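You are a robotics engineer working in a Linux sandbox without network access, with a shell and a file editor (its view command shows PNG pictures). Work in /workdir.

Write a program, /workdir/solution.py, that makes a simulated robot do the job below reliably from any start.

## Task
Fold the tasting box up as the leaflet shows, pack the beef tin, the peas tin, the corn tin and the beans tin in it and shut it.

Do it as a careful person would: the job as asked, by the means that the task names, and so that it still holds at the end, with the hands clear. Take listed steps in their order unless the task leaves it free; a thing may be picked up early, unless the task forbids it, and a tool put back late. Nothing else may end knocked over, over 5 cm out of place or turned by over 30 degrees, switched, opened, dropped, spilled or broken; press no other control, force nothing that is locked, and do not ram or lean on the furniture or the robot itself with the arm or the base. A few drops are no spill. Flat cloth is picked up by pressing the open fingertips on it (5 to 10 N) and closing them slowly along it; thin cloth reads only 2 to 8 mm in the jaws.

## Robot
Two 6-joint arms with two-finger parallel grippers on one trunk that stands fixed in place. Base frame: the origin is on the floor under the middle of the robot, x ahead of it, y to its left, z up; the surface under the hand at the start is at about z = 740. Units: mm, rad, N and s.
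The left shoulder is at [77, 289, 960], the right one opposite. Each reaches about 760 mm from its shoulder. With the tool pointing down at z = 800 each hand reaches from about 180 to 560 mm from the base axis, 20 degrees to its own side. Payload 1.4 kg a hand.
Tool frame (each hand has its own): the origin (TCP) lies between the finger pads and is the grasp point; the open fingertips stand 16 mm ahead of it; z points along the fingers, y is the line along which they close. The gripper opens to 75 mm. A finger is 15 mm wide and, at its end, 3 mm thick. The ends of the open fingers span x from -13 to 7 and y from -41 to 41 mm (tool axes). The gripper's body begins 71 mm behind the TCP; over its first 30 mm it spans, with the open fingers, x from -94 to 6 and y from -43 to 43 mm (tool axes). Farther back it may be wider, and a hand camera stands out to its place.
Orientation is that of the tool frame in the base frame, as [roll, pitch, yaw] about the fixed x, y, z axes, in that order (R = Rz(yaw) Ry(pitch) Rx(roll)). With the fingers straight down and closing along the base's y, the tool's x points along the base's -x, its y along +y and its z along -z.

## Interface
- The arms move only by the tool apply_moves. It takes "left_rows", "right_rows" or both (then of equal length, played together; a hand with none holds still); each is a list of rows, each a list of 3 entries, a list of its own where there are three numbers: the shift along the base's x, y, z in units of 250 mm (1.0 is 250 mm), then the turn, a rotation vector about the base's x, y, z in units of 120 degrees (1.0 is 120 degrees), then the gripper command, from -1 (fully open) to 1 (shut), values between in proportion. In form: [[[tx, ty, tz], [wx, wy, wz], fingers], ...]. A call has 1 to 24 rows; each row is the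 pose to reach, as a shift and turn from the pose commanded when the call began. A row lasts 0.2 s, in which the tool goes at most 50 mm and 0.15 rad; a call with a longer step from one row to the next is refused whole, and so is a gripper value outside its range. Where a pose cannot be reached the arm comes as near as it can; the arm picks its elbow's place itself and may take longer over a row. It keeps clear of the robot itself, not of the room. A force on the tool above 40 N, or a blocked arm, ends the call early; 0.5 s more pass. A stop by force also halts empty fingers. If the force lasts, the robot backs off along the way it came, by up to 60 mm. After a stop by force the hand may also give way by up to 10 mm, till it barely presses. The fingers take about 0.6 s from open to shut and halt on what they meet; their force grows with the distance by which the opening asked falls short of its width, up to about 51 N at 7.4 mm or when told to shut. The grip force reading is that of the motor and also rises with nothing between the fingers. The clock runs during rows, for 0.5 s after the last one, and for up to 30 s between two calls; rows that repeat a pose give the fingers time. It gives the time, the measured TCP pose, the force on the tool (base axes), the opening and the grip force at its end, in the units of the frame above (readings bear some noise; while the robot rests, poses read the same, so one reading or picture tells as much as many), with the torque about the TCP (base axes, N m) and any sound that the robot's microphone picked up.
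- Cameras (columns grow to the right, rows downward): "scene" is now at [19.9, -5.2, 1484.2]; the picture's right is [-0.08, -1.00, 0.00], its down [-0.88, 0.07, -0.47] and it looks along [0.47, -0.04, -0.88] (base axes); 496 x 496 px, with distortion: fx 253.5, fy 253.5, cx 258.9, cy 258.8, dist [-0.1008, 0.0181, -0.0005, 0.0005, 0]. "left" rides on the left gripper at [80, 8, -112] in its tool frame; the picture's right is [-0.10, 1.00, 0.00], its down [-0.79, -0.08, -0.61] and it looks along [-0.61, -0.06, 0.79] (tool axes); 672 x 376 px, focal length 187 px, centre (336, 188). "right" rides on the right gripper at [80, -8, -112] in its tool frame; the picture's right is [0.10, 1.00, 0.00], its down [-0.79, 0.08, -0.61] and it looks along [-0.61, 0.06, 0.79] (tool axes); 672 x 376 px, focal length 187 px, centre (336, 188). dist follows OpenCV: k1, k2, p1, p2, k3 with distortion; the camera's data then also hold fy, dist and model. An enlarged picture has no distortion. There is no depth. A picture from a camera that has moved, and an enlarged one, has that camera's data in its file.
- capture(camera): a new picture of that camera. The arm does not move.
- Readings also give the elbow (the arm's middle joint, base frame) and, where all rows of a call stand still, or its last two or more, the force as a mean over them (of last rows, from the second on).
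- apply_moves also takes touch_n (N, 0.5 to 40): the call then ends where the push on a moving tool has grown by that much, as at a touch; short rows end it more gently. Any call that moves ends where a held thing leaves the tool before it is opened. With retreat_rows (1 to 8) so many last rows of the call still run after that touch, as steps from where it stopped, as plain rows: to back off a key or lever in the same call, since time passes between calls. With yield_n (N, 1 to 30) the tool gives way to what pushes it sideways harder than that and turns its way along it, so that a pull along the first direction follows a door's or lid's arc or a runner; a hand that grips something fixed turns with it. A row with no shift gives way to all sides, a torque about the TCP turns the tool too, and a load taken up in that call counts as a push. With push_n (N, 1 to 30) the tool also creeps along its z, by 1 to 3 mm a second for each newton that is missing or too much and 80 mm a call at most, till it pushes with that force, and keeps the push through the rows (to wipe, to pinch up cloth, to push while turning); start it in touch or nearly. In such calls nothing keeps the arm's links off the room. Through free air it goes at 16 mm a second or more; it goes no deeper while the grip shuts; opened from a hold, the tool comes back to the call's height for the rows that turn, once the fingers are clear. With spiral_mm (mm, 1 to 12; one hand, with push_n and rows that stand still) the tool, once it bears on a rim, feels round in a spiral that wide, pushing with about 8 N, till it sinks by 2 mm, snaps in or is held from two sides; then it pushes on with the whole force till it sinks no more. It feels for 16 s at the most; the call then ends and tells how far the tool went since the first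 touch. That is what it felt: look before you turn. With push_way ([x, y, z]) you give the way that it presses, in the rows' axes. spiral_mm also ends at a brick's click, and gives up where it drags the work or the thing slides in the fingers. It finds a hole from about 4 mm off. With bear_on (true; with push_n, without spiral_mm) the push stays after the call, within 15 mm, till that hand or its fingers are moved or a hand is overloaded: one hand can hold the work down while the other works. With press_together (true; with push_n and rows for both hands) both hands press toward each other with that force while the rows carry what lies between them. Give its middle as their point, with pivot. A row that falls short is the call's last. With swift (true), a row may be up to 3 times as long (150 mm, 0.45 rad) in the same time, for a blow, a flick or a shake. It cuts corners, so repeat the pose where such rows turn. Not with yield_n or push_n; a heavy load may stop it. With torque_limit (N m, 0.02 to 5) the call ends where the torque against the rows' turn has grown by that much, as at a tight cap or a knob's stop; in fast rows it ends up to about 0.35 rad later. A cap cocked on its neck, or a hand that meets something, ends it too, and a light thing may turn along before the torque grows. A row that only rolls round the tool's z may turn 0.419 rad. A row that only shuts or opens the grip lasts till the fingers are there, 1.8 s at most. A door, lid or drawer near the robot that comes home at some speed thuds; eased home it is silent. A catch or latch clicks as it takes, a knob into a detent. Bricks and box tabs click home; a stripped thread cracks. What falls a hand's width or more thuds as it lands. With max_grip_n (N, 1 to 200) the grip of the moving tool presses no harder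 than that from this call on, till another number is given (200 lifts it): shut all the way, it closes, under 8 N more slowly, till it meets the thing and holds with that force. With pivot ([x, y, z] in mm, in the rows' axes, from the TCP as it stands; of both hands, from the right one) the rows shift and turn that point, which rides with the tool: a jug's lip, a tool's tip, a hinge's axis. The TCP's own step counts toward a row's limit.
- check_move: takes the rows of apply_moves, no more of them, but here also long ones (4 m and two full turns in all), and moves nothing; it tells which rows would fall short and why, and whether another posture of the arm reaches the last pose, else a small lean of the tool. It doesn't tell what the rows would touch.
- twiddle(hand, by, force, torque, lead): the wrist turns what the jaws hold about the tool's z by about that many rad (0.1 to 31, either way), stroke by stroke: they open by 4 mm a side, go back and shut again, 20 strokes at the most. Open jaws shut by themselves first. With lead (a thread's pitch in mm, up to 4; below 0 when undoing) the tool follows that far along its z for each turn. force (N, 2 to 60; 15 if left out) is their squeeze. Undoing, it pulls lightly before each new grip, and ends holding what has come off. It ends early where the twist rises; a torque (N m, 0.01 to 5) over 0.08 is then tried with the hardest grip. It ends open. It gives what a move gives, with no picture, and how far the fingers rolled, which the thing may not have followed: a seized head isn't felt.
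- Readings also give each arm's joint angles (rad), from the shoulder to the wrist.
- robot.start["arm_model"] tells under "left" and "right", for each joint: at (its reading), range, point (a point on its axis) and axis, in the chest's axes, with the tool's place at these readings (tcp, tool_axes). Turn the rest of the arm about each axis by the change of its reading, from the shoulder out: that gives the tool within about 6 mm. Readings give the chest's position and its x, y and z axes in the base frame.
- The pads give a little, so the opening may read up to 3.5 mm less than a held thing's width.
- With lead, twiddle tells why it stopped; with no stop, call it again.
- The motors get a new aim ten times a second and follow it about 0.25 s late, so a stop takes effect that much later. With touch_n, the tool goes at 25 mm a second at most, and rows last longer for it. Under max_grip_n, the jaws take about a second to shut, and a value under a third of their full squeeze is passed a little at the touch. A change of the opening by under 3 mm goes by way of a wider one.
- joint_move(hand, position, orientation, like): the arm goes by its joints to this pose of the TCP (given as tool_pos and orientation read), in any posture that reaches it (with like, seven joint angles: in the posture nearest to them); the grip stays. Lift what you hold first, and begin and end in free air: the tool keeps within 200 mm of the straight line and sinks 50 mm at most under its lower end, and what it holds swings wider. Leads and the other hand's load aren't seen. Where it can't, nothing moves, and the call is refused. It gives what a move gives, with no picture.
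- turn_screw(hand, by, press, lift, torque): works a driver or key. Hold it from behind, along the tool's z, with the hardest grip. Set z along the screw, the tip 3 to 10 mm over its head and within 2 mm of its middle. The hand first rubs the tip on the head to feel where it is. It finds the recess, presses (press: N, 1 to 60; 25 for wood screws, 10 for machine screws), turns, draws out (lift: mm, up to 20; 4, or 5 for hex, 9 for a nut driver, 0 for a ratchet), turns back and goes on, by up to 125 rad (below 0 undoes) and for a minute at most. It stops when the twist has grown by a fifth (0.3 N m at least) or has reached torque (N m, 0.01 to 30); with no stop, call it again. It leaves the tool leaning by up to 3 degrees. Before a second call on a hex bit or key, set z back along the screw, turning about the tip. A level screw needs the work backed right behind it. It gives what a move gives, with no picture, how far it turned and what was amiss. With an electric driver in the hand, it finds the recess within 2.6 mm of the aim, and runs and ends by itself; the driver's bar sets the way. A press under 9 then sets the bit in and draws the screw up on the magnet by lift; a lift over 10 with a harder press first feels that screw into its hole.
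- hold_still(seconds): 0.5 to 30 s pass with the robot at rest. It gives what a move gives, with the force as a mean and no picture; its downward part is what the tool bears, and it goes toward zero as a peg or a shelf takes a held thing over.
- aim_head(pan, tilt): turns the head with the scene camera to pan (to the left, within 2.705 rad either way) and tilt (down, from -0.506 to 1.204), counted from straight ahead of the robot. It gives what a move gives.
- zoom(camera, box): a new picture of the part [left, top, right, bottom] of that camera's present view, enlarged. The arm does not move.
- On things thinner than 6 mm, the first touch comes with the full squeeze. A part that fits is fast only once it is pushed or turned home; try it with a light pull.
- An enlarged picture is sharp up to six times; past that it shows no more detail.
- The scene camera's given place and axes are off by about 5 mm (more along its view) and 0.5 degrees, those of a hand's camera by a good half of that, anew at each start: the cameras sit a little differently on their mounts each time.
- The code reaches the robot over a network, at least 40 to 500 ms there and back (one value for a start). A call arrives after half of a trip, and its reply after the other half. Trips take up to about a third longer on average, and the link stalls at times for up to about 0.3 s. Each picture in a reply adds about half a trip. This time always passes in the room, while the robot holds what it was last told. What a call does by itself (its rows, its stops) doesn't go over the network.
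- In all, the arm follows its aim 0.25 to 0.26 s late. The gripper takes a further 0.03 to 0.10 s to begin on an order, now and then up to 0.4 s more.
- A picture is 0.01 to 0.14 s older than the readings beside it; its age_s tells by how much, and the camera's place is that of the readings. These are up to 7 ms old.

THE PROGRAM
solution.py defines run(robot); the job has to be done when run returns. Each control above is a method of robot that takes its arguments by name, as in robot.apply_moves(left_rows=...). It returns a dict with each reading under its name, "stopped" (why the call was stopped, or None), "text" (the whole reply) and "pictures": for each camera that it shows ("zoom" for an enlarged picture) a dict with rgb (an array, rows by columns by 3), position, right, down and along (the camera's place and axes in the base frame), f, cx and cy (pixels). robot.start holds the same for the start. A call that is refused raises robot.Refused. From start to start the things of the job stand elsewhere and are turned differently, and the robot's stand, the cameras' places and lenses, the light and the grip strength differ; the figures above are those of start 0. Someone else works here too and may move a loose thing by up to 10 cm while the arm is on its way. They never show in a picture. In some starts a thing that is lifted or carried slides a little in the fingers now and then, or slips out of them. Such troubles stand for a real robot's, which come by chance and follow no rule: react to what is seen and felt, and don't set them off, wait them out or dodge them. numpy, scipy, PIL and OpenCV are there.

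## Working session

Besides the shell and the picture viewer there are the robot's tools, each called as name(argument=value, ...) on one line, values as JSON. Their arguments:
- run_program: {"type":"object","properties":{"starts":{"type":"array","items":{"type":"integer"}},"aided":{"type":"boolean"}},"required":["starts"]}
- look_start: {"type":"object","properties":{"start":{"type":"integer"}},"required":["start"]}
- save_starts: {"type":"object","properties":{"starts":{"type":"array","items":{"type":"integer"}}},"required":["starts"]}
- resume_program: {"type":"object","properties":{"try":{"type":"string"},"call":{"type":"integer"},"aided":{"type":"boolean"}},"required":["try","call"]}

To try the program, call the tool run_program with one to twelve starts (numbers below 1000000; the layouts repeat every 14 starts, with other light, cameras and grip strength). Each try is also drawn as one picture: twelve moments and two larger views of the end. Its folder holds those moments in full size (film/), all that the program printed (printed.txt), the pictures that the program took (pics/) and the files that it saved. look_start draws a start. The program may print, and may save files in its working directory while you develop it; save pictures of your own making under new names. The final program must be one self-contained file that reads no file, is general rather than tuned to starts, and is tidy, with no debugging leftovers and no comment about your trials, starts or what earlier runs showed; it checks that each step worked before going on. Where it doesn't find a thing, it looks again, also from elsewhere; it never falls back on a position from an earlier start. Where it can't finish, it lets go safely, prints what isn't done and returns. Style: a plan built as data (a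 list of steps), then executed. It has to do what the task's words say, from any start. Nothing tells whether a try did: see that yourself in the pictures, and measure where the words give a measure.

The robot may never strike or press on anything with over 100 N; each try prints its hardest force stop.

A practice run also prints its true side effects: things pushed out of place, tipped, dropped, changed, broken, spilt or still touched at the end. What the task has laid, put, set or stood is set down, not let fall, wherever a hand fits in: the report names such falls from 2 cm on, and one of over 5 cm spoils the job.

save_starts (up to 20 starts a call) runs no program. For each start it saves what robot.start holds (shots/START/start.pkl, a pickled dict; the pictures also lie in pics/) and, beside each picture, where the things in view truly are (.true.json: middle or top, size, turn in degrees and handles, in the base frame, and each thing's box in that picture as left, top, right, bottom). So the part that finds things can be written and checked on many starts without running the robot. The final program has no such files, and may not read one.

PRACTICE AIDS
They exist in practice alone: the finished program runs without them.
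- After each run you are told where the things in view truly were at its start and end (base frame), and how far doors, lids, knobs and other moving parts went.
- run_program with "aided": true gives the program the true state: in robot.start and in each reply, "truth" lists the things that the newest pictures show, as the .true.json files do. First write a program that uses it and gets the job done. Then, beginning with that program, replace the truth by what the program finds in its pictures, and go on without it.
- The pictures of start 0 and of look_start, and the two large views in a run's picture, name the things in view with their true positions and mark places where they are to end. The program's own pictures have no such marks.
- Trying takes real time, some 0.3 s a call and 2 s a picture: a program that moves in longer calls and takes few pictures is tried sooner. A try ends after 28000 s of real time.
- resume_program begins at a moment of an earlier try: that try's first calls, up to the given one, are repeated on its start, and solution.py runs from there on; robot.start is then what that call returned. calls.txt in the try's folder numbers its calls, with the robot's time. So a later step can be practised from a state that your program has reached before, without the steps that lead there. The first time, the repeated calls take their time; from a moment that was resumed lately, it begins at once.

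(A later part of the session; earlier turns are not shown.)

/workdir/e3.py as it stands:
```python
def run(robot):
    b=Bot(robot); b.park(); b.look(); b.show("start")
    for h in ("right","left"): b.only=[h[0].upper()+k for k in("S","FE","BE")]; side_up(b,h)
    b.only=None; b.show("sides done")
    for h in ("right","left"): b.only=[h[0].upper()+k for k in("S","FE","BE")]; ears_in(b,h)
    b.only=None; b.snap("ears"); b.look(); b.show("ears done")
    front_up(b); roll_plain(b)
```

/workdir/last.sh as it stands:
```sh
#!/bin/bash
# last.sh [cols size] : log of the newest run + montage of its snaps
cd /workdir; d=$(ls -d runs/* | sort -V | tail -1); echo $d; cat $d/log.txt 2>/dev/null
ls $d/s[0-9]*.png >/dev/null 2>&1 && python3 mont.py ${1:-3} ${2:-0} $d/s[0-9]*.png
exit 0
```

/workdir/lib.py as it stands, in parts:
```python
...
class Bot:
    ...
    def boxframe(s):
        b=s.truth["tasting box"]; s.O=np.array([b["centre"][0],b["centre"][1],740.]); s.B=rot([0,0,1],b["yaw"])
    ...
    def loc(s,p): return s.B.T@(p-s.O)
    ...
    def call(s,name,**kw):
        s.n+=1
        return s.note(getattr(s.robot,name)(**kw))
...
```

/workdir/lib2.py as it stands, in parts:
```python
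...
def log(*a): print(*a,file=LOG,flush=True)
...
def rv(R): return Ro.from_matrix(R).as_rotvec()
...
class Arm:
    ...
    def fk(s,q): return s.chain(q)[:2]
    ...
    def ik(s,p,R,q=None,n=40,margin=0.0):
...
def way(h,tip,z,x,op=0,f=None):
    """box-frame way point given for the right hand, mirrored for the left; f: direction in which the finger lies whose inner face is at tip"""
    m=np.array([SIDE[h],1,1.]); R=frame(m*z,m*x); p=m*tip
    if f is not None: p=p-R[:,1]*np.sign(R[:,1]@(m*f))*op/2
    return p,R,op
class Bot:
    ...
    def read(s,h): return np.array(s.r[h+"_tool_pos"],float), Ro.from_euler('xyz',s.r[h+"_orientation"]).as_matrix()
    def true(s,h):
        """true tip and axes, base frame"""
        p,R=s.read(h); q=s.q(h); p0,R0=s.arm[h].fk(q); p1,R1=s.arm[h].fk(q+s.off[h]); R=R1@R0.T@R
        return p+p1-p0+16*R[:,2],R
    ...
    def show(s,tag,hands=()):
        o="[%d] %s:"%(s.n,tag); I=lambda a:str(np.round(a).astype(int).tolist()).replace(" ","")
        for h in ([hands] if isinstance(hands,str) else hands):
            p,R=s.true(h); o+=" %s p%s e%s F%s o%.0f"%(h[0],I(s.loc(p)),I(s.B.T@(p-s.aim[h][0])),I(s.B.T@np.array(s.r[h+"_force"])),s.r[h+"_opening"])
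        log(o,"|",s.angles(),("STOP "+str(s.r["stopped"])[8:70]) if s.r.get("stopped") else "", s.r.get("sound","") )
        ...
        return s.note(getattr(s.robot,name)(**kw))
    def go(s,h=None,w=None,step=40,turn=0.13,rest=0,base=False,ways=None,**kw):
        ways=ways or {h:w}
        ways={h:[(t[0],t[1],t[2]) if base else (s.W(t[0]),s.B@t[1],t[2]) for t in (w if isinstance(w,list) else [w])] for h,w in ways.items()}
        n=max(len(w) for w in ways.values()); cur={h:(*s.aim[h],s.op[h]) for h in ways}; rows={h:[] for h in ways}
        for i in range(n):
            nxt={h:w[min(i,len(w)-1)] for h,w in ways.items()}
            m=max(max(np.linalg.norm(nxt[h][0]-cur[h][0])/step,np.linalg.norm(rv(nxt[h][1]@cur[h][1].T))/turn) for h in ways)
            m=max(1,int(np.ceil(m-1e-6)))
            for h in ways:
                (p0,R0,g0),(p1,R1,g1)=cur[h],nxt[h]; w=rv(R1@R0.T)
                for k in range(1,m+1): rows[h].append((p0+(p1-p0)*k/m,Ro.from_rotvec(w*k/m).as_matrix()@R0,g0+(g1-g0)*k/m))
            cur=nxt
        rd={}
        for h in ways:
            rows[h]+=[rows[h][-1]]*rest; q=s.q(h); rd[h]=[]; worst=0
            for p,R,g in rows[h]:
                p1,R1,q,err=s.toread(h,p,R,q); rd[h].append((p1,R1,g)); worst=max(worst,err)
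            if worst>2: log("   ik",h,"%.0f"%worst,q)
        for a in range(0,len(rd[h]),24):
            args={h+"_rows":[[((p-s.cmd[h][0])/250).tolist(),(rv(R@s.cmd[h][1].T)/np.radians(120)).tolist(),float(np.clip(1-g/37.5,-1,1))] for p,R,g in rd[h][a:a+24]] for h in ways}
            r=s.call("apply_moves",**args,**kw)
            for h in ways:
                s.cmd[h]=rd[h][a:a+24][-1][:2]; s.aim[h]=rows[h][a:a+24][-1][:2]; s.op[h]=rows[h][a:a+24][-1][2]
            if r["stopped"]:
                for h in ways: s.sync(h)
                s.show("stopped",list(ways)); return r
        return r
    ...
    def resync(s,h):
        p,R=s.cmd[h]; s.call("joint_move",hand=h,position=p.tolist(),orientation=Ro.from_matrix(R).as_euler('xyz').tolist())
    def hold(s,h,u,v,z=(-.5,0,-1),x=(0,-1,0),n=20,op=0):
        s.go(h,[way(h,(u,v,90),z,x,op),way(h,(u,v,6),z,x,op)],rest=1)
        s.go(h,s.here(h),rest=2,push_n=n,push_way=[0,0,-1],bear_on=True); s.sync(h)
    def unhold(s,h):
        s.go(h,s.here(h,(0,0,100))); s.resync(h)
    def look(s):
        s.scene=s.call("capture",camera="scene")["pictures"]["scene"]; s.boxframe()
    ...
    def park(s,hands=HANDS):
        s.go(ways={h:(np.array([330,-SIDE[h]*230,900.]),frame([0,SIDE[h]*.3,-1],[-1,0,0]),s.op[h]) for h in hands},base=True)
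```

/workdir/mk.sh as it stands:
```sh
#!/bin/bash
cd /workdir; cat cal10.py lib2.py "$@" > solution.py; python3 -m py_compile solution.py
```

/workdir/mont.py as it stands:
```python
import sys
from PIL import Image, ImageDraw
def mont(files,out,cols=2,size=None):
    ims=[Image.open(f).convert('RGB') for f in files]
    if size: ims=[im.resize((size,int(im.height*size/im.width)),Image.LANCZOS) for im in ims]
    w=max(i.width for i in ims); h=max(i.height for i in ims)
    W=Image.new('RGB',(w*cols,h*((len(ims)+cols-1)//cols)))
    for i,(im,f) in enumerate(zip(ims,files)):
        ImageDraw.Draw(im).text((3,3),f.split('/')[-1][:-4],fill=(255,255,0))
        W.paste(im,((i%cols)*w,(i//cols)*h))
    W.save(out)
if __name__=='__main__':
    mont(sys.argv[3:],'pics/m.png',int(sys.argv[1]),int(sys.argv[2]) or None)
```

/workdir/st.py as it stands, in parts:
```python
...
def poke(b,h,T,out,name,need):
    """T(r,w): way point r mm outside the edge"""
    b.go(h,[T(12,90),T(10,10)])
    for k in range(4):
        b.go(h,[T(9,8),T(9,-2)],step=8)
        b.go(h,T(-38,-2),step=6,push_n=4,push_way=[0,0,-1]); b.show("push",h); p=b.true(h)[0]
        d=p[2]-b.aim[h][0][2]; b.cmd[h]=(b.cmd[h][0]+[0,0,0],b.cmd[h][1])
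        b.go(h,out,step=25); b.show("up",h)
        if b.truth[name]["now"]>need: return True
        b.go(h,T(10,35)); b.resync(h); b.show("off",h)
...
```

run_program(starts=[10], aided=true)

```text
start 10: the program crashed; ended at 155 s after 118 calls; force stops 1, the hardest at 55 N; side effects: none; picture: runs/020_start10/film.png
truly, at the start (base frame, mm): tasting box middle [403.0, 40.0, 741.0], turned -86.0 degrees; beef tin middle [214.0, 257.0, 750.0], turned 88.0 degrees; tasting box inside top [405.0, 40.0, 743.0], turned -86.0 degrees; peas tin middle [488.0, 292.0, 750.0], turned 14.0 degrees; corn tin middle [229.0, -272.0, 750.0], turned -59.0 degrees; beans tin middle [345.0, -193.0, 750.0], turned -159.0 degrees; tasting box right front ear middle [311.0, -77.0, 741.0], turned to -0.0 degrees (shut 90.0, open 0.0); tasting box right side middle [410.0, -70.0, 741.0], turned to 0.0 degrees (shut 90.0, open 0.0); tasting box left front ear middle [296.0, 143.0, 741.0], turned to -0.0 degrees (shut 90.0, open 0.0); tasting box right back ear middle [507.0, -63.0, 741.0], turned to 0.0 degrees (shut 90.0, open 0.0); tasting box left side middle [396.0, 150.0, 741.0], turned to 0.0 degrees (shut 90.0, open 0.0); tasting box front wall middle [306.0, 33.0, 741.0], turned to -0.0 degrees (shut 90.0, open 0.0); tasting box wall top middle [279.0, 31.0, 741.0], turned to -0.0 degrees (shut 90.0, open 0.0); tasting box inner wall middle [252.0, 30.0, 741.0], turned to 0.0 degrees (shut 90.0, open 0.0); tasting box back wall middle [501.0, 46.0, 741.0], turned to -0.0 degrees (shut 90.0, open 0.0); tasting box left back ear middle [493.0, 156.0, 741.0], turned to 0.0 degrees (shut 90.0, open 0.0)
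truly, at the end (base frame, mm): tasting box middle [420.0, 38.0, 742.0], turned -109.0 degrees; beef tin middle [214.0, 257.0, 750.0], turned 88.0 degrees; tasting box inside top [422.0, 37.0, 743.0], turned -109.0 degrees; peas tin middle [488.0, 292.0, 750.0], turned 14.0 degrees; corn tin middle [229.0, -272.0, 750.0], turned -59.0 degrees; beans tin middle [345.0, -193.0, 750.0], turned -159.0 degrees; tasting box right front ear middle [294.0, -23.0, 762.0], turned to 7.4 degrees (shut 90.0, open 0.0); tasting box front wall middle [328.0, 69.0, 742.0], turned to 0.6 degrees (shut 90.0, open 0.0); tasting box wall top middle [302.0, 78.0, 742.0], turned to 0.4 degrees (shut 90.0, open 0.0); tasting box left front ear middle [360.0, 170.0, 755.0], turned to 0.9 degrees (shut 90.0, open 0.0); tasting box inner wall middle [277.0, 87.0, 743.0], turned to 0.1 degrees (shut 90.0, open 0.0); tasting box left side middle [455.0, 138.0, 755.0], turned to 35.4 degrees (shut 90.0, open 0.0); tasting box right side middle [388.0, -58.0, 760.0], turned to 51.7 degrees (shut 90.0, open 0.0); tasting box back wall middle [513.0, 6.0, 742.0], turned to -0.0 degrees (shut 90.0, open 0.0); tasting box left back ear middle [547.0, 107.0, 755.0], turned to -0.7 degrees (shut 90.0, open 0.0); tasting box right back ear middle [480.0, -89.0, 760.0], turned to -0.7 degrees (shut 90.0, open 0.0)
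truly, parts that move: tasting box right front ear turns from 90 (shut) to 0 (open) degrees: -0 at the start, -2.5 to 57.5 on the way, 7.4 at the end; tasting box right side turns from 90 (shut) to 0 (open) degrees: 0 at the start, 0 to 134.6 on the way, 51.7 at the end; tasting box left front ear turns from 90 (shut) to 0 (open) degrees: -0 at the start, -2.1 to 0.9 on the way, 0.9 at the end; tasting box right back ear turns from 90 (shut) to 0 (open) degrees: 0 at the start, -0.7 to 0.1 on the way, -0.7 at the end; tasting box left side turns from 90 (shut) to 0 (open) degrees: 0 at the start, 0 to 135.3 on the way, 35.4 at the end; tasting box front wall turns from 90 (shut) to 0 (open) degrees: -0 at the start, -0 to 0.7 on the way, 0.6 at the end; tasting box wall top turns from 90 (shut) to 0 (open) degrees: -0 at the start, -0 to 0.5 on the way, 0.4 at the end; tasting box inner wall turns from 90 (shut) to 0 (open) degrees: 0 at the start, 0 to 0.1 on the way, 0.1 at the end
Traceback (most recent call last):
  File "solution.py", line 194, in run
    front_up(b); roll_plain(b)
    ~~~~~~~~^^^
  File "solution.py", line 180, in front_up
    b.go(h,[T(*A(60,80)),T(*A(35,80)),T(-20,130)]); b.resync(h); b.show("off",h)
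                                                    ~~~~~~~~^^^
  File "solution.py", line 120, in resync
    p,R=s.cmd[h]; s.call("joint_move",hand=h,position=p.tolist(),orientation=Ro.from_matrix(R).as_euler('xyz').tolist())
                  ~~~~~~^^^^^^^^^^^^^^^^^^^^^^^^^^^^^^^^^^^^^^^^^^^^^^^^^^^^^^^^^^^^^^^^^^^^^^^^^^^^^^^^^^^^^^^^^^^^^^^^
  File "solution.py", line 90, in call
    return s.note(getattr(s.robot,name)(**kw))
                  ~~~~~~~~~~~~~~~~~~~~~^^^^^^
Refused: it found no way there; nothing moved
```

```bash
cd /workdir && ./last.sh 3 480
```

```text
runs/020_start10
[2] start: |  box[0 0 1] y-86 t0  
[7] push: r p[92,-3,3] e[33,-3,-4] F[12,-3,4] o75 |  box[2 0 1] y-86 t0  
[8] up: r p[38,2,50] e[3,2,-3] F[1,-1,-1] o75 | RS=1 box[2 0 1] y-86 t0  
[10] off: r p[109,-1,42] e[2,-1,-2] F[0,-2,-1] o75 | RS=1 box[2 0 1] y-86 t0  
[12] push: r p[93,-3,3] e[34,-3,-4] F[13,-3,5] o75 | RS=1 box[3 0 1] y-86 t0  
[13] up: r p[61,-3,47] e[26,-3,-7] F[6,0,0] o75 | RS=75 box[3 0 1] y-86 t0  
[15] off: | RS=39 box[3 0 1] y-86 t0  
[18] fold: r p[69,-4,22] e[14,-4,-6] F[7,-4,2] o0 | RS=135 box[3 0 1] y-86 t0  
[19] off: | RBE=-1 RFE=-1 RS=68 box[3 0 1] y-86 t0  
[28] push: l p[-95,-4,1] e[-36,-4,-6] F[-13,-2,3] o75 |  box[-2 -1  1] y-86 t0  
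[29] up: l p[-36,3,48] e[-1,3,-5] F[0,-1,-2] o75 | LS=3 box[-3 -1  1] y-86 t0  
[31] off: l p[-108,-1,41] e[-1,-1,-3] F[0,0,-2] o75 | LS=3 box[-3 -1  1] y-86 t0  
[33] push: l p[-96,-3,1] e[-37,-3,-6] F[-13,0,4] o75 | LS=3 box[-3 -1  1] y-86 t0  
[34] up: l p[-64,-2,45] e[-29,-2,-8] F[-5,1,4] o75 | LS=75 box[-3 -1  1] y-86 t0  
[36] off: | LS=38 box[-4 -1  1] y-86 t0  
[39] fold: l p[-70,-5,22] e[-15,-5,-6] F[-9,-2,4] o0 | LBE=-1 LFE=-1 LS=135 box[-4 -1  1] y-86 t0  
[40] off: | LBE=-1 LFE=-1 LS=69 box[-4 -1  1] y-86 t0  
[44] sides done: | LBE=-1 LFE=-1 LS=68 RBE=-1 RFE=-1 RS=68 box[0 0 1] y-86 t0  
[47] ear0: r p[114,-123,10] e[2,-7,0] F[1,-1,1] o0 | RBE=-1 RFE=-1 RS=68 box[2 0 1] y-86 t0  
[48] ear40: r p[70,-107,22] e[0,-2,-1] F[1,0,-2] o0 | RBE=-1 RFE=40 RS=74 box[2 0 1] y-86 t0  
[49] ear: r p[61,-98,27] e[1,-4,-1] F[3,-4,1] o0 | RBE=-1 RFE=58 RS=76 box[2 0 1] y-86 t0  
[51] off: | RBE=-1 RFE=27 RS=68 box[2 0 1] y-86 t0  
   ik right 532 [ 0.5  0.4  3.  -0.6  1.   2.1]
[53] ear0: r p[128,-115,92] e[35,6,74] F[0,-1,2] o0 | RBE=-1 RFE=27 RS=68 box[3 0 1] y-86 t0  
   ik right 577 [ 0.7  0.3  2.7 -0.1  1.3  2.1]
[54] ear40: r p[125,-111,92] e[69,-23,63] F[1,-3,0] o0 | RBE=-1 RFE=27 RS=68 box[3 0 1] y-86 t0  
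   ik right 571 [0.6 0.4 2.5 0.1 1.2 2.1]
[55] ear: r p[142,-54,84] e[69,-20,62] F[0,-3,1] o0 | RBE=-1 RFE=27 RS=68 box[3 0 1] y-86 t0  
   ik right 563 [ 0.7  0.3  2.8 -0.2  1.2  2.1]
   ik right 562 [ 0.6 -0.2  2.7  0.4  1.2  2.1]
[57] off: | RBE=-1 RFE=27 RS=68 box[3 0 1] y-86 t0  
   ik right 624 [0.2 1.3 0.7 1.  1.1 0.5]
[58] ear0: r p[171,-96,167] e[59,-212,157] F[0,-3,0] o0 | RBE=-1 RFE=27 RS=68 box[3 0 1] y-86 t0  
[59] ear40: r p[171,-96,167] e[104,-199,143] F[0,1,0] o0 | RBE=-1 RFE=27 RS=68 box[3 0 1] y-86 t0  
[60] ear: r p[170,-97,168] e[99,-132,145] F[0,2,-1] o0 | RBE=-1 RFE=27 RS=68 box[3 0 1] y-86 t0  
[62] off: | RBE=-1 RFE=27 RS=68 box[4 0 1] y-86 t0  
[69] stopped: l p[5,-93,6] e[0,0,0] F[-1,0,4] o0 | LBE=-1 LFE=-1 LS=11 box[53 14  2] y-83 t0 STOP in row 12 (left hand): the force on the tool passed its limit  
[69] ear0: l p[5,-93,6] e[0,0,0] F[-1,0,4] o0 | LBE=-1 LFE=-1 LS=11 box[53 14  2] y-83 t0 STOP in row 12 (left hand): the force on the tool passed its limit  
[70] ear40: l p[-71,-110,20] e[-2,-5,-3] F[-2,1,-2] o0 | LBE=-1 LFE=-2 LS=35 box[26 -3  2] y-89 t0  
[71] ear: l p[-61,-99,24] e[-2,-4,-4] F[-1,-1,1] o0 | LBE=-1 LFE=-2 LS=35 box[26 -3  2] y-89 t0  
[73] off: | LBE=-1 LFE=-2 LS=35 box[19 -8  2] y-90 t0  
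   ik left 525 [ 0.4  0.5  3.1 -0.8  0.9  2.1]
[75] ear0: l p[-130,-119,88] e[-37,2,70] F[0,0,2] o0 | LBE=-1 LFE=-2 LS=35 box[19 -8  2] y-90 t0  
   ik left 619 [ 0.8  0.2  3.  -0.5  1.6  2.1]
[76] ear40: l p[-130,-118,88] e[-73,-29,60] F[0,-2,0] o0 | LBE=-1 LFE=-2 LS=35 box[19 -8  2] y-90 t0  
   ik left 580 [ 0.5  0.3  2.7 -0.   1.2  2.1]
[77] ear: l p[-146,-59,82] e[-73,-25,61] F[1,-3,1] o0 | LBE=-1 LFE=-2 LS=35 box[19 -8  2] y-90 t0  
   ik left 571 [ 0.6  0.2  2.9 -0.3  1.2  2.1]
   ik left 572 [ 0.5 -0.4  2.8  0.5  1.2  2.1]
[79] off: | LBE=-1 LFE=-2 LS=35 box[19 -8  2] y-90 t0  
   ik left 623 [0.1 1.1 1.2 0.8 1.1 0.5]
[80] ear0: l p[-175,-99,165] e[-62,-215,154] F[2,-2,-1] o0 | LBE=-1 LFE=-2 LS=35 box[19 -8  2] y-90 t0  
[81] ear40: l p[-174,-99,165] e[-108,-202,141] F[0,-2,-1] o0 | LBE=-1 LFE=-2 LS=35 box[19 -8  2] y-90 t0  
[82] ear: l p[-174,-98,166] e[-104,-133,143] F[0,-2,-1] o0 | LBE=-1 LFE=-2 LS=35 box[19 -8  2] y-90 t0  
[84] off: | LFE=-2 LS=35 box[19 -8  2] y-90 t0  
   ik right 4 [0.3 0.2 1.5 1.4 0.9 2.1]
[90] ears done: | LBE=-1 LFE=-2 LS=35 RBE=-1 RFE=26 RS=67 box[0 0 2] y-90 t0  
[95] push: r p[26,-38,219] e[11,59,212] F[1,-4,-2] o75 | LBE=-1 LFE=-2 LS=35 RBE=-1 RFE=26 RS=67 box[0 0 2] y-90 t0  
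[96] up: r p[27,-39,223] e[12,60,170] F[-3,4,1] o75 | LBE=-1 LFE=-2 LS=35 RBE=-1 RFE=26 RS=67 box[0 0 2] y-90 t0  
[98] off: r p[18,-145,43] e[3,0,-1] F[-2,-1,-1] o75 | FW=1 LBE=-1 LFE=1 LS=35 RBE=-1 RFE=23 RS=66 box[-46  10   2] y-103 t0  
[100] push: r p[16,-120,8] e[1,-23,1] F[2,-4,4] o75 | LBE=-1 LFE=1 LS=35 RBE=-1 RFE=2 RS=45 box[-39  30   2] y-111 t0  
[101] up: r p[16,-118,10] e[1,-19,-44] F[-1,-1,-1] o75 | LBE=-1 LFE=1 LS=35 RBE=-1 RFE=6 RS=50 box[-38  30   2] y-111 t0  
[103] off: r p[11,-141,42] e[-4,4,-2] F[-1,0,-2] o75 | LBE=-1 LFE=1 LS=35 RBE=-1 RFE=7 RS=52 box[-38  30   2] y-111 t0  
[105] push: r p[17,-128,7] e[2,-31,0] F[2,-6,6] o75 | LBE=-1 LFE=1 LS=35 RBE=-1 RFE=7 RS=52 box[-29  26   2] y-109 t0  
[106] up: r p[15,-117,10] e[0,-18,-44] F[2,0,-1] o75 | LBE=-1 LFE=1 LS=35 RBE=-1 RFE=7 RS=52 box[-29  26   2] y-109 t0  
[108] off: r p[12,-141,42] e[-3,4,-2] F[-1,0,-1] o75 | LBE=-1 LFE=1 LS=35 RBE=-1 RFE=7 RS=52 box[-29  26   2] y-109 t0  
[110] push: r p[19,-128,7] e[4,-31,0] F[3,-5,4] o75 | LBE=-1 LFE=1 LS=35 RBE=-1 RFE=7 RS=52 box[-28  25   2] y-109 t0  
[111] up: r p[16,-119,9] e[1,-20,-44] F[-2,1,-1] o75 | LBE=-1 LFE=1 LS=35 RBE=-1 RFE=7 RS=52 box[-28  25   2] y-109 t0  
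[113] off: r p[12,-141,42] e[-3,4,-2] F[1,1,-2] o75 | LBE=-1 LFE=1 LS=35 RBE=-1 RFE=7 RS=52 box[-28  25   2] y-109 t0  
[114] th60: r p[14,-124,52] e[-1,-48,-23] F[1,-1,0] o75 | LBE=-1 LFE=1 LS=35 RBE=-1 RFE=7 RS=52 box[-28  25   2] y-109 t0  
[115] th90: r p[15,-123,53] e[0,-86,-33] F[1,-1,0] o75 | LBE=-1 LFE=1 LS=35 RBE=-1 RFE=7 RS=52 box[-28  25   2] y-109 t0  
[116] th100: r p[15,-123,53] e[0,-99,-32] F[1,-1,0] o75 | LBE=-1 LFE=1 LS=35 RBE=-1 RFE=7 RS=52 box[-28  25   2] y-109 t0  
```

View /workdir/pics/m.png

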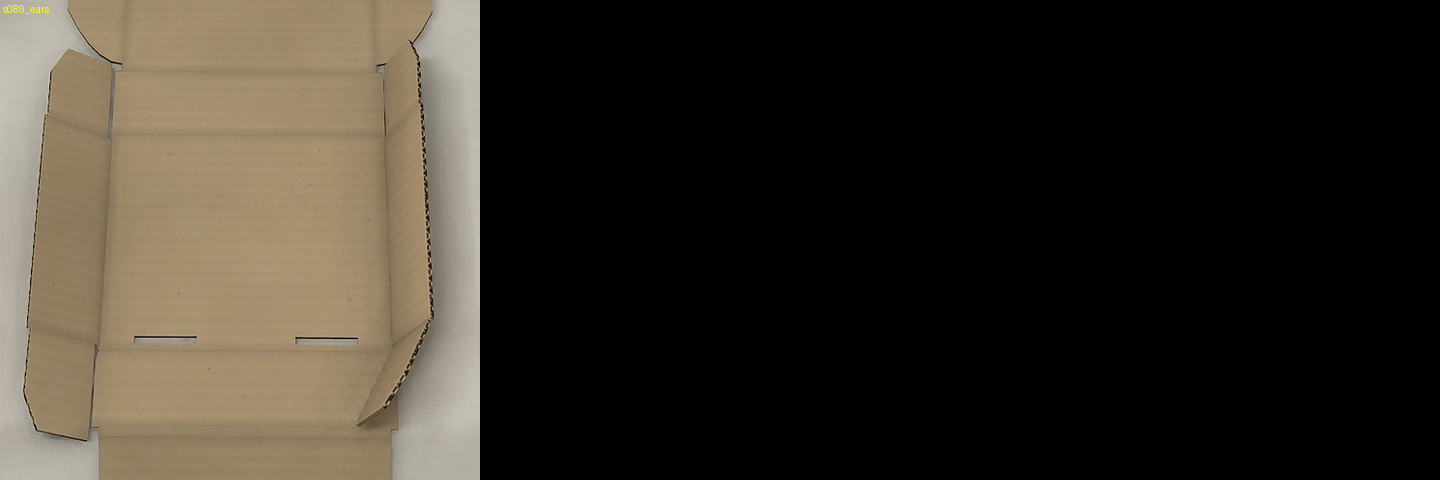

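```bash
cd /workdir && python3 - <<'EOF'
s=open('lib2.py').read()
old=s[s.index("            m=max(max(np.linalg.norm(nxt"):s.index("            cur=nxt")]
new='''            paths={h:s.path(h,cur[h],nxt[h]) for h in ways}
            m=max(max(np.linalg.norm(nxt[h][0]-cur[h][0])/step,paths[h][1]/turn) for h in ways)
            m=max(1,int(np.ceil(m-1e-6)))
            for h in ways:
                (p0,R0,g0),(p1,R1,g1)=cur[h],nxt[h]
                for k in range(1,m+1): rows[h].append((p0+(p1-p0)*k/m,paths[h][0](k/m),g0+(g1-g0)*k/m))
'''
s=s.replace(old,new)
s=s.replace("    def go(s,",'''    def solve(s,h,w):
        return min((s.arm[h].ik(w[0]-16*w[1][:,2],w[1],[.6,.7,1.6,.6,1.57,q6],n=50) for q6 in(-1.2,1.2)),key=lambda t:t[1])[0]
    def path(s,h,a,c):
        w=rv(c[1]@a[1].T)
        if np.linalg.norm(w)<1: return (lambda t:Ro.from_rotvec(w*t).as_matrix()@a[1]),np.linalg.norm(w)
        q0,q1=s.solve(h,a),s.solve(h,c); Rs=[s.arm[h].fk(q0+(q1-q0)*t)[1] for t in np.linspace(0,1,13)]; Rs[0]=a[1]; Rs[-1]=c[1]
        from scipy.spatial.transform import Slerp
        f=Slerp(np.linspace(0,1,13),Ro.from_matrix(Rs))
        return (lambda t:f(min(t,1)).as_matrix()),12*max(np.linalg.norm(rv(B@A.T)) for A,B in zip(Rs,Rs[1:]))
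    def go(s,''')
s=s.replace('''log("   ik",h,"%.0f"%worst,q)''','''log("   ik",h,"%.0f"%worst,q)
            assert worst<60''')
s=s.replace('''            if r["stopped"]:
''','''            if s.verbose or max(np.linalg.norm(s.true(h)[0]-s.aim[h][0]) for h in ways)>55: log("   TEXT",s.n,r["text"][:r["text"].find("time")][:400].replace("\\n"," "))
            if r["stopped"]:
''').replace("    only=None\n","    only=None; verbose=False\n")
open('lib2.py','w').write(s)
s=open('st.py').read()
s=s.replace('''        b.go(h,T(-38,-2),step=6,push_n=4,push_way=[0,0,-1]); b.show("push",h); p=b.true(h)[0]
        d=p[2]-b.aim[h][0][2]; b.cmd[h]=(b.cmd[h][0]+[0,0,0],b.cmd[h][1])
''','''        r=b.go(h,T(-38,-2),step=6,push_n=4,push_way=[0,0,-1]); b.show("push",h)
        if b.n<9: log(r["text"])
''')
open('st.py','w').write(s)
EOF
./mk.sh st.py e3.py
```

```text
(no output)
```

run_program(starts=[10], aided=true)

```text
start 10: the program ran to its end; ended at 210 s after 142 calls; force stops 0; side effects: tasting box is still touched; picture: runs/021_start10/film.png
truly, at the start (base frame, mm): tasting box middle [403.0, 40.0, 741.0], turned -86.0 degrees; beef tin middle [214.0, 257.0, 750.0], turned 88.0 degrees; tasting box inside top [405.0, 40.0, 743.0], turned -86.0 degrees; peas tin middle [488.0, 292.0, 750.0], turned 14.0 degrees; corn tin middle [229.0, -272.0, 750.0], turned -59.0 degrees; beans tin middle [345.0, -193.0, 750.0], turned -159.0 degrees; tasting box right front ear middle [311.0, -77.0, 741.0], turned to -0.0 degrees (shut 90.0, open 0.0); tasting box right side middle [410.0, -70.0, 741.0], turned to 0.0 degrees (shut 90.0, open 0.0); tasting box left front ear middle [296.0, 143.0, 741.0], turned to -0.0 degrees (shut 90.0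, open 0.0); tasting box right back ear middle [507.0, -63.0, 741.0], turned to 0.0 degrees (shut 90.0, open 0.0); tasting box left side middle [396.0, 150.0, 741.0], turned to 0.0 degrees (shut 90.0, open 0.0); tasting box front wall middle [306.0, 33.0, 741.0], turned to -0.0 degrees (shut 90.0, open 0.0); tasting box wall top middle [279.0, 31.0, 741.0], turned to -0.0 degrees (shut 90.0, open 0.0); tasting box inner wall middle [252.0, 30.0, 741.0], turned to 0.0 degrees (shut 90.0, open 0.0); tasting box back wall middle [501.0, 46.0, 741.0], turned to -0.0 degrees (shut 90.0, open 0.0); tasting box left back ear middle [493.0, 156.0, 741.0], turned to 0.0 degrees (shut 90.0, open 0.0)
truly, at the end (base frame, mm): tasting box middle [412.0, 33.0, 741.0], turned -87.0 degrees; beef tin middle [214.0, 257.0, 750.0], turned 88.0 degrees; tasting box inside top [414.0, 33.0, 743.0], turned -87.0 degrees; peas tin middle [488.0, 292.0, 750.0], turned 14.0 degrees; corn tin middle [229.0, -272.0, 750.0], turned -59.0 degrees; beans tin middle [345.0, -193.0, 750.0], turned -159.0 degrees; tasting box left side middle [408.0, 131.0, 762.0], turned to 59.8 degrees (shut 90.0, open 0.0); tasting box left back ear middle [485.0, 112.0, 775.0], turned to 77.4 degrees (shut 90.0, open 0.0); tasting box back wall middle [510.0, 37.0, 742.0], turned to 0.2 degrees (shut 90.0, open 0.0); tasting box left front ear middle [333.0, 103.0, 776.0], turned to 78.6 degrees (shut 90.0, open 0.0); tasting box front wall middle [315.0, 28.0, 742.0], turned to 0.1 degrees (shut 90.0, open 0.0); tasting box right back ear middle [497.0, -40.0, 774.0], turned to 67.6 degrees (shut 90.0, open 0.0); tasting box right front ear middle [341.0, -44.0, 776.0], turned to 80.8 degrees (shut 90.0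, open 0.0); tasting box right side middle [417.0, -65.0, 762.0], turned to 60.6 degrees (shut 90.0, open 0.0); tasting box wall top middle [288.0, 27.0, 742.0], turned to 0.0 degrees (shut 90.0, open 0.0); tasting box inner wall middle [262.0, 26.0, 742.0], turned to -0.0 degrees (shut 90.0, open 0.0)
truly, parts that move: tasting box right front ear turns from 90 (shut) to 0 (open) degrees: -0 at the start, -1 to 158.3 on the way, 80.8 at the end; tasting box right side turns from 90 (shut) to 0 (open) degrees: 0 at the start, 0 to 134.7 on the way, 60.6 at the end; tasting box left front ear turns from 90 (shut) to 0 (open) degrees: -0 at the start, -1.4 to 154.1 on the way, 78.6 at the end; tasting box right back ear turns from 90 (shut) to 0 (open) degrees: 0 at the start, -1 to 151.9 on the way, 67.6 at the end; tasting box left side turns from 90 (shut) to 0 (open) degrees: 0 at the start, 0 to 135.3 on the way, 59.8 at the end; tasting box front wall turns from 90 (shut) to 0 (open) degrees: -0 at the start, -0 to 0.2 on the way, 0.1 at the end; tasting box wall top turns from 90 (shut) to 0 (open) degrees: -0 at the start, -0 to 0.1 on the way, 0 at the end; tasting box inner wall turns from 90 (shut) to 0 (open) degrees: 0 at the start, 0 to 0.3 on the way, -0 at the end
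```

```bash
cd /workdir && ./last.sh 3 480
```

```text
runs/021_start10
[2] start: |  box[0 0 1] y-86 t0  
[7] push: r p[93,-4,3] e[34,-4,-4] F[12,-3,5] o75 |  box[2 0 1] y-86 t0  
time: 10.8
left_tool_pos: [381.8, 73.9, 758.3]
left_orientation: [-2.602, -0.025, -3.082]
left_force: [0.0, 8.4, 21.5]
left_still pressing with: 20
left_torque: [0.1, -0.12, 0.04]
left_opening: 0.0
left_gripper_force: 42.1
left_joint angles: [0.363, 0.744, 0.0, 1.873, 0.305, 1.073, 0.485]
left_elbow: [244.5, 227.3, 1155.4]
right_tool_pos: [406.4, -57.7, 760.9]
right_orientation: [3.005, 0.002, -3.019]
right_force: [-2.5, -12.5, 4.6]
right_torque: [-0.27, -0.06, 0.04]
right_opening: 75.2
right_gripper_force: 0.1
right_joint angles: [0.52, 0.908, 0.0, 1.412, 0.768, 1.445, 0.401]
right_elbow: [258.4, -188.7, 1121.4]
right joints allow a turn about the tool's z of: [1.571, -2.618]
chest position: [-0.2, 0.3, 960.0]
chest axes: [[1.0, 0.0, 0.0003], [0.0, 1.0, 0.0001], [-0.0003, -0.0001, 1.0]]
head pan, tilt: [0.01, 1.14]
[8] up: r p[38,2,50] e[2,2,-3] F[1,-2,0] o75 |  box[3 0 1] y-86 t0  
[10] off: r p[109,1,42] e[2,1,-2] F[0,-2,-1] o75 |  box[3 0 1] y-86 t0  
[12] push: r p[93,-3,3] e[34,-3,-4] F[12,-2,5] o75 |  box[3 0 1] y-86 t0  
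[13] up: r p[36,2,51] e[1,2,-2] F[0,-2,0] o75 |  box[3 0 1] y-86 t0  
[15] off: r p[109,-1,42] e[2,-1,-2] F[0,0,-2] o75 |  box[4 0 1] y-86 t0  
[17] push: r p[94,-4,3] e[35,-4,-4] F[12,-3,4] o75 |  box[4 0 1] y-86 t0  
[18] up: r p[38,4,50] e[3,4,-3] F[1,-2,0] o75 | RS=2 box[4 0 1] y-86 t0  
[20] off: r p[109,-1,42] e[2,-1,-3] F[-1,6,-2] o75 | RS=2 box[4 0 1] y-86 t0  
[22] push: r p[95,-3,3] e[36,-3,-4] F[13,-3,5] o75 | RS=2 box[5 0 1] y-86 t0  
[23] up: r p[65,-2,45] e[30,-2,-8] F[6,1,0] o75 | RS=72 box[5 0 1] y-86 t0  
[25] off: | RS=39 box[5 0 1] y-86 t0  
[28] fold: r p[70,-4,22] e[15,-4,-6] F[8,-3,3] o0 | RBE=-1 RFE=-1 RS=135 box[5 0 1] y-86 t0  
[29] off: | RBE=-1 RFE=-1 RS=68 box[5 0 1] y-86 t0  
[38] push: l p[-95,-4,1] e[-36,-4,-6] F[-12,-2,5] o75 |  box[-2 -1  1] y-86 t0  
[39] up: l p[-37,3,48] e[-2,3,-5] F[0,-1,-1] o75 | LS=4 box[-2 -1  1] y-86 t0  
[41] off: l p[-109,-1,42] e[-2,-1,-2] F[1,4,-1] o75 | LS=4 box[-3 -1  1] y-86 t0  
[43] push: l p[-95,-3,1] e[-36,-3,-6] F[-14,-2,4] o75 | LS=4 box[-3 -1  1] y-86 t0  
[44] up: l p[-60,-2,46] e[-25,-2,-7] F[-2,1,0] o75 | LS=80 box[-3 -1  1] y-86 t0  
[46] off: | LS=41 box[-3 -1  1] y-86 t0  
[49] fold: l p[-70,-5,21] e[-15,-5,-7] F[-8,-3,2] o0 | LBE=-1 LFE=-1 LS=135 box[-4 -1  1] y-86 t0  
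[50] off: | LBE=-1 LFE=-1 LS=69 box[-4 -1  1] y-86 t0  
[54] sides done: | LBE=-1 LFE=-1 LS=68 RBE=-1 RFE=-1 RS=68 box[0 0 1] y-86 t0  
[57] ear0: r p[115,-123,10] e[2,-7,0] F[0,-2,1] o0 | RBE=-1 RFE=-1 RS=68 box[2 0 1] y-86 t0  
[58] ear40: r p[70,-108,21] e[1,-3,-2] F[2,-1,-1] o0 | RBE=-1 RFE=39 RS=73 box[2 0 1] y-86 t0  
[59] ear: r p[61,-99,26] e[1,-4,-1] F[2,-3,1] o0 | RBE=-1 RFE=57 RS=76 box[2 0 1] y-86 t0  
[61] off: | RBE=-1 RFE=26 RS=68 box[2 0 1] y-86 t0  
[63] ear0: r p[96,-128,18] e[3,-7,0] F[1,-1,1] o0 | RBE=-1 RFE=26 RS=68 box[3 0 1] y-86 t0  
[64] ear40: r p[51,-87,31] e[-5,1,2] F[1,-2,1] o0 | RBE=-1 RFE=82 RS=75 box[3 0 1] y-86 t0  
[65] ear: r p[73,-34,22] e[-1,0,0] F[1,-4,1] o0 | RBE=-1 RFE=158 RS=66 box[3 0 1] y-86 t0  
[67] off: | RBE=-1 RFE=81 RS=64 box[4 0 1] y-86 t0  
[68] ear0: r p[114,113,12] e[1,-3,2] F[0,-3,1] o0 | RBE=-1 RFE=81 RS=64 box[4 0 1] y-86 t0  
[69] ear40: r p[70,102,20] e[3,-1,-4] F[0,9,-2] o0 | RBE=48 RFE=81 RS=70 box[4 0 1] y-86 t0  
[70] ear: r p[71,33,22] e[0,-2,-1] F[-1,5,-1] o0 | RBE=152 RFE=81 RS=63 box[4 0 1] y-86 t0  
[72] off: | RBE=78 RFE=81 RS=60 box[5 0 1] y-86 t0  
[79] ear0: l p[-114,-124,12] e[-1,-8,2] F[0,-1,1] o0 | LBE=-1 LFE=-1 LS=68 box[-3 -1  1] y-86 t0  
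[80] ear40: l p[-70,-108,22] e[-1,-3,-1] F[-1,-2,-3] o0 | LBE=-1 LFE=43 LS=70 box[-3 -1  1] y-86 t0  
[81] ear: l p[-62,-99,28] e[-2,-5,1] F[-2,-3,1] o0 | LBE=-1 LFE=58 LS=73 box[-3 -1  1] y-86 t0  
[83] off: | LBE=-1 LFE=27 LS=68 box[-4 -1  1] y-86 t0  
[85] ear0: l p[-97,-130,16] e[-4,-9,-2] F[0,0,1] o0 | LBE=-1 LFE=27 LS=68 box[-4 -1  1] y-86 t0  
[86] ear40: l p[-48,-86,31] e[9,3,3] F[0,-3,1] o0 | LBE=-1 LFE=83 LS=75 box[-4 -1  1] y-86 t0  
[87] ear: l p[-73,-34,23] e[1,0,1] F[-1,-4,2] o0 | LBE=-1 LFE=154 LS=66 box[-5 -1  1] y-86 t0  
[89] off: | LBE=-1 LFE=79 LS=64 box[-5 -1  1] y-86 t0  
[90] ear0: l p[-116,118,23] e[-3,2,13] F[-3,-3,18] o0 | LBE=-1 LFE=79 LS=64 box[-6 -1  1] y-86 t0  
[91] ear40: l p[-70,107,21] e[-3,5,-4] F[0,3,0] o0 | LBE=47 LFE=79 LS=71 box[-7  0  1] y-89 t0  
[92] ear: l p[-71,33,22] e[0,-2,-1] F[1,3,-1] o0 | LBE=151 LFE=79 LS=64 box[-7  0  1] y-89 t0  
[94] off: | LBE=78 LFE=79 LS=60 box[-7  0  1] y-89 t0  
[100] ears done: | LBE=78 LFE=79 LS=60 RBE=68 RFE=81 RS=61 box[0 0 1] y-89 t0  
[105] push: r p[22,-126,4] e[7,-29,-3] F[3,-10,5] o75 | LBE=78 LFE=79 LS=60 RBE=68 RFE=81 RS=61 box[3 7 1] y-88 t0  
[106] up: r p[15,-103,51] e[0,-4,-3] F[-1,0,-2] o75 | LBE=78 LFE=79 LS=60 RBE=68 RFE=81 RS=61 box[3 8 1] y-88 t0  
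[108] off: r p[17,-147,42] e[2,-2,-2] F[0,0,-2] o75 | LBE=78 LFE=79 LS=60 RBE=68 RFE=81 RS=61 box[3 8 1] y-88 t0  
[110] push: r p[19,-125,5] e[4,-28,-3] F[2,-10,5] o75 | LBE=78 LFE=79 LS=60 RBE=68 RFE=81 RS=61 box[4 8 1] y-88 t0  
[111] up: r p[14,-104,50] e[-1,-5,-4] F[0,0,-1] o75 | LBE=78 LFE=79 LS=60 RBE=68 RFE=81 RS=61 box[4 9 1] y-87 t0  
[113] off: r p[16,-147,42] e[1,-2,-2] F[-3,1,-1] o75 | LBE=78 LFE=79 LS=60 RBE=68 RFE=81 RS=61 box[4 9 1] y-87 t0  
[115] push: r p[19,-123,5] e[4,-26,-2] F[2,-10,5] o75 | LBE=77 LFE=79 LS=60 RBE=68 RFE=81 RS=61 box[4 9 1] y-87 t0  
[116] up: r p[17,-106,49] e[2,-7,-5] F[-1,2,-2] o75 | LBE=77 LFE=79 LS=60 RBE=68 RFE=81 RS=61 box[ 4 10  1] y-87 t0  
[118] off: r p[16,-147,42] e[1,-2,-2] F[-4,0,-1] o75 | LBE=77 LFE=79 LS=60 RBE=68 RFE=81 RS=61 box[ 4 10  1] y-87 t0  
[120] push: r p[19,-123,5] e[4,-26,-2] F[2,-10,6] o75 | LBE=77 LFE=79 LS=60 RBE=68 RFE=81 RS=61 box[ 5 10  1] y-87 t0  
[121] up: r p[15,-103,49] e[0,-4,-5] F[0,0,-2] o75 | LBE=77 LFE=79 LS=60 RBE=68 RFE=81 RS=61 box[ 5 10  1] y-87 t0  
[123] off: r p[16,-147,42] e[1,-2,-2] F[-3,2,-1] o75 | LBE=77 LFE=79 LS=60 RBE=68 RFE=81 RS=61 box[ 5 10  1] y-87 t0  
[124] th60: r p[14,-79,75] e[-1,-4,0] F[3,-3,1] o75 | LBE=77 LFE=79 LS=60 RBE=68 RFE=81 RS=61 box[ 5 10  1] y-87 t0  
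[125] th90: r p[15,-80,75] e[0,-42,-10] F[3,-2,1] o75 | LBE=77 LFE=79 LS=60 RBE=68 RFE=81 RS=61 box[ 5 10  1] y-87 t0  
   TEXT 126 
[126] th100: r p[15,-80,75] e[0,-55,-9] F[3,-3,0] o75 | LBE=77 LFE=79 LS=60 RBE=68 RFE=81 RS=61 box[ 5 10  1] y-87 t0  
   TEXT 127 
[128] off: r p[7,-112,135] e[-8,3,-4] F[-1,1,-1] o75 | LBE=77 LFE=79 LS=60 RBE=68 RFE=81 RS=61 box[ 5 10  1] y-87 t0  
[129] low: r p[15,-166,73] e[0,-1,20] F[0,0,1] o10 | LBE=77 LFE=79 LS=60 RBE=68 RFE=81 RS=61 box[ 5 10  1] y-87 t0  
[130] roll: r p[12,-124,86] e[-3,0,17] F[3,-2,0] o10 | LBE=77 LFE=79 LS=60 RBE=68 RFE=81 RS=61 box[ 5 10  1] y-87 t0  
[131] roll: r p[14,-83,97] e[-1,-3,18] F[4,-3,0] o10 | LBE=77 LFE=79 LS=60 RBE=68 RFE=81 RS=61 box[ 5 10  1] y-87 t0  
[132] roll: r p[15,-83,97] e[0,-28,18] F[4,-2,0] o10 | LBE=77 LFE=79 LS=60 RBE=68 RFE=81 RS=61 box[ 5 10  1] y-87 t0  
[133] roll: r p[15,-83,97] e[0,-43,20] F[3,-2,0] o10 | LBE=77 LFE=79 LS=60 RBE=68 RFE=81 RS=61 box[ 5 10  1] y-87 t0  
   TEXT 134 
[134] roll: r p[15,-83,97] e[0,-53,26] F[3,-2,-1] o10 | LBE=77 LFE=79 LS=60 RBE=68 RFE=81 RS=61 box[ 5 10  1] y-87 t0  
   TEXT 135 
[135] roll: r p[15,-83,97] e[0,-63,36] F[3,-3,-1] o10 | LBE=77 LFE=79 LS=60 RBE=68 RFE=81 RS=61 box[ 5 10  1] y-87 t0  
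   TEXT 136 
[136] roll: r p[16,-85,85] e[1,-66,36] F[0,0,2] o10 | LBE=77 LFE=79 LS=60 RBE=68 RFE=81 RS=61 box[ 5 10  1] y-87 t0  
   TEXT 137 
[137] roll: r p[17,-91,71] e[2,-64,37] F[1,0,1] o10 | LBE=77 LFE=79 LS=60 RBE=68 RFE=81 RS=61 box[ 5 10  1] y-87 t0  
   TEXT 138 
[138] roll: r p[16,-104,59] e[1,-64,35] F[0,1,1] o10 | LBE=77 LFE=79 LS=60 RBE=68 RFE=81 RS=61 box[ 5 10  1] y-87 t0  
   TEXT 142 
[142] off: | LBE=77 LFE=79 LS=60 RBE=68 RFE=81 RS=61 box[0 0 1] y-87 t0  
```

View /workdir/pics/m.png

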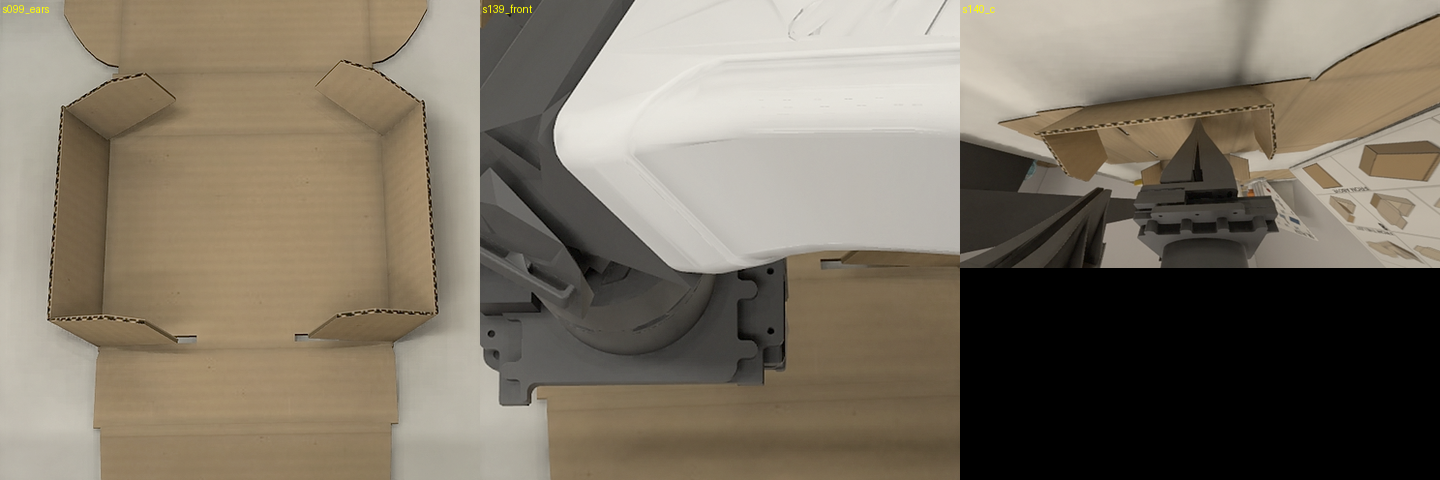

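```bash
cd /workdir
cat > e5.py <<'EOF'
def run(robot):
    b=Bot(robot); b.park(); b.look(); h="right"; g="left"
    def tot(): return sum(b.truth[n]["now"]*l for n,l in (("front wall",97.5),("wall top",50),("inner wall",44)))*np.pi/180
    for what in ("side","front"):
        b.look(); b.hold(g,60,30,z=(-.7,0,-1),x=(0,-1,0)); 
        if what=="side": T=lambda r,w:way(h,(133.5+r,0,w),(-.25,0,-1),(0,-1,0),75,(1,0,0)); f=lambda:b.truth["right side"]["now"]*47*np.pi/180; up=9
        else: T=lambda r,w:way(h,(55,-174.5-r,w),(0,.25,-1),(1,0,0),75,(0,-1,0)); f=tot; up=20
        b.go(h,T(12,90))
        for pu,n in ((-20,4),(-38,4),(-55,4),(-38,10),(-20,10)):
            b.boxframe(); b.go(h,[T(12,30),T(9,8),T(9,-2)],step=10)
            b.go(h,T(pu,-2),step=8,push_n=n,push_way=[0,0,-1]); F=b.B.T@b.r[h+"_force"]; o=[]
            b.go(h,T(pu,up+4),step=50); t0=b.r["time"]
            for k in range(5):
                p,R=b.true(h); s=np.sign(R[:,1]@(b.B@([1,0,0] if what=="side" else [0,-1,0]))); low=b.loc(p+s*37.5*R[:,1])
                o.append("%.1fs %.1f/%.1f"%(b.r["time"]-t0,f(),low[2]))
                if f()<1: break
                b.call("hold_still",seconds=[.5,.5,2,4,.5][k])
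            log(what,pu,n,F," ; ".join(o))
            b.go(h,[T(14,up+4),T(14,35)]); b.resync(h)
        b.go(h,T(14,90)); b.show("end"); b.unhold(g); b.park()
EOF
./mk.sh st.py e5.py
```

```text
(no output)
```

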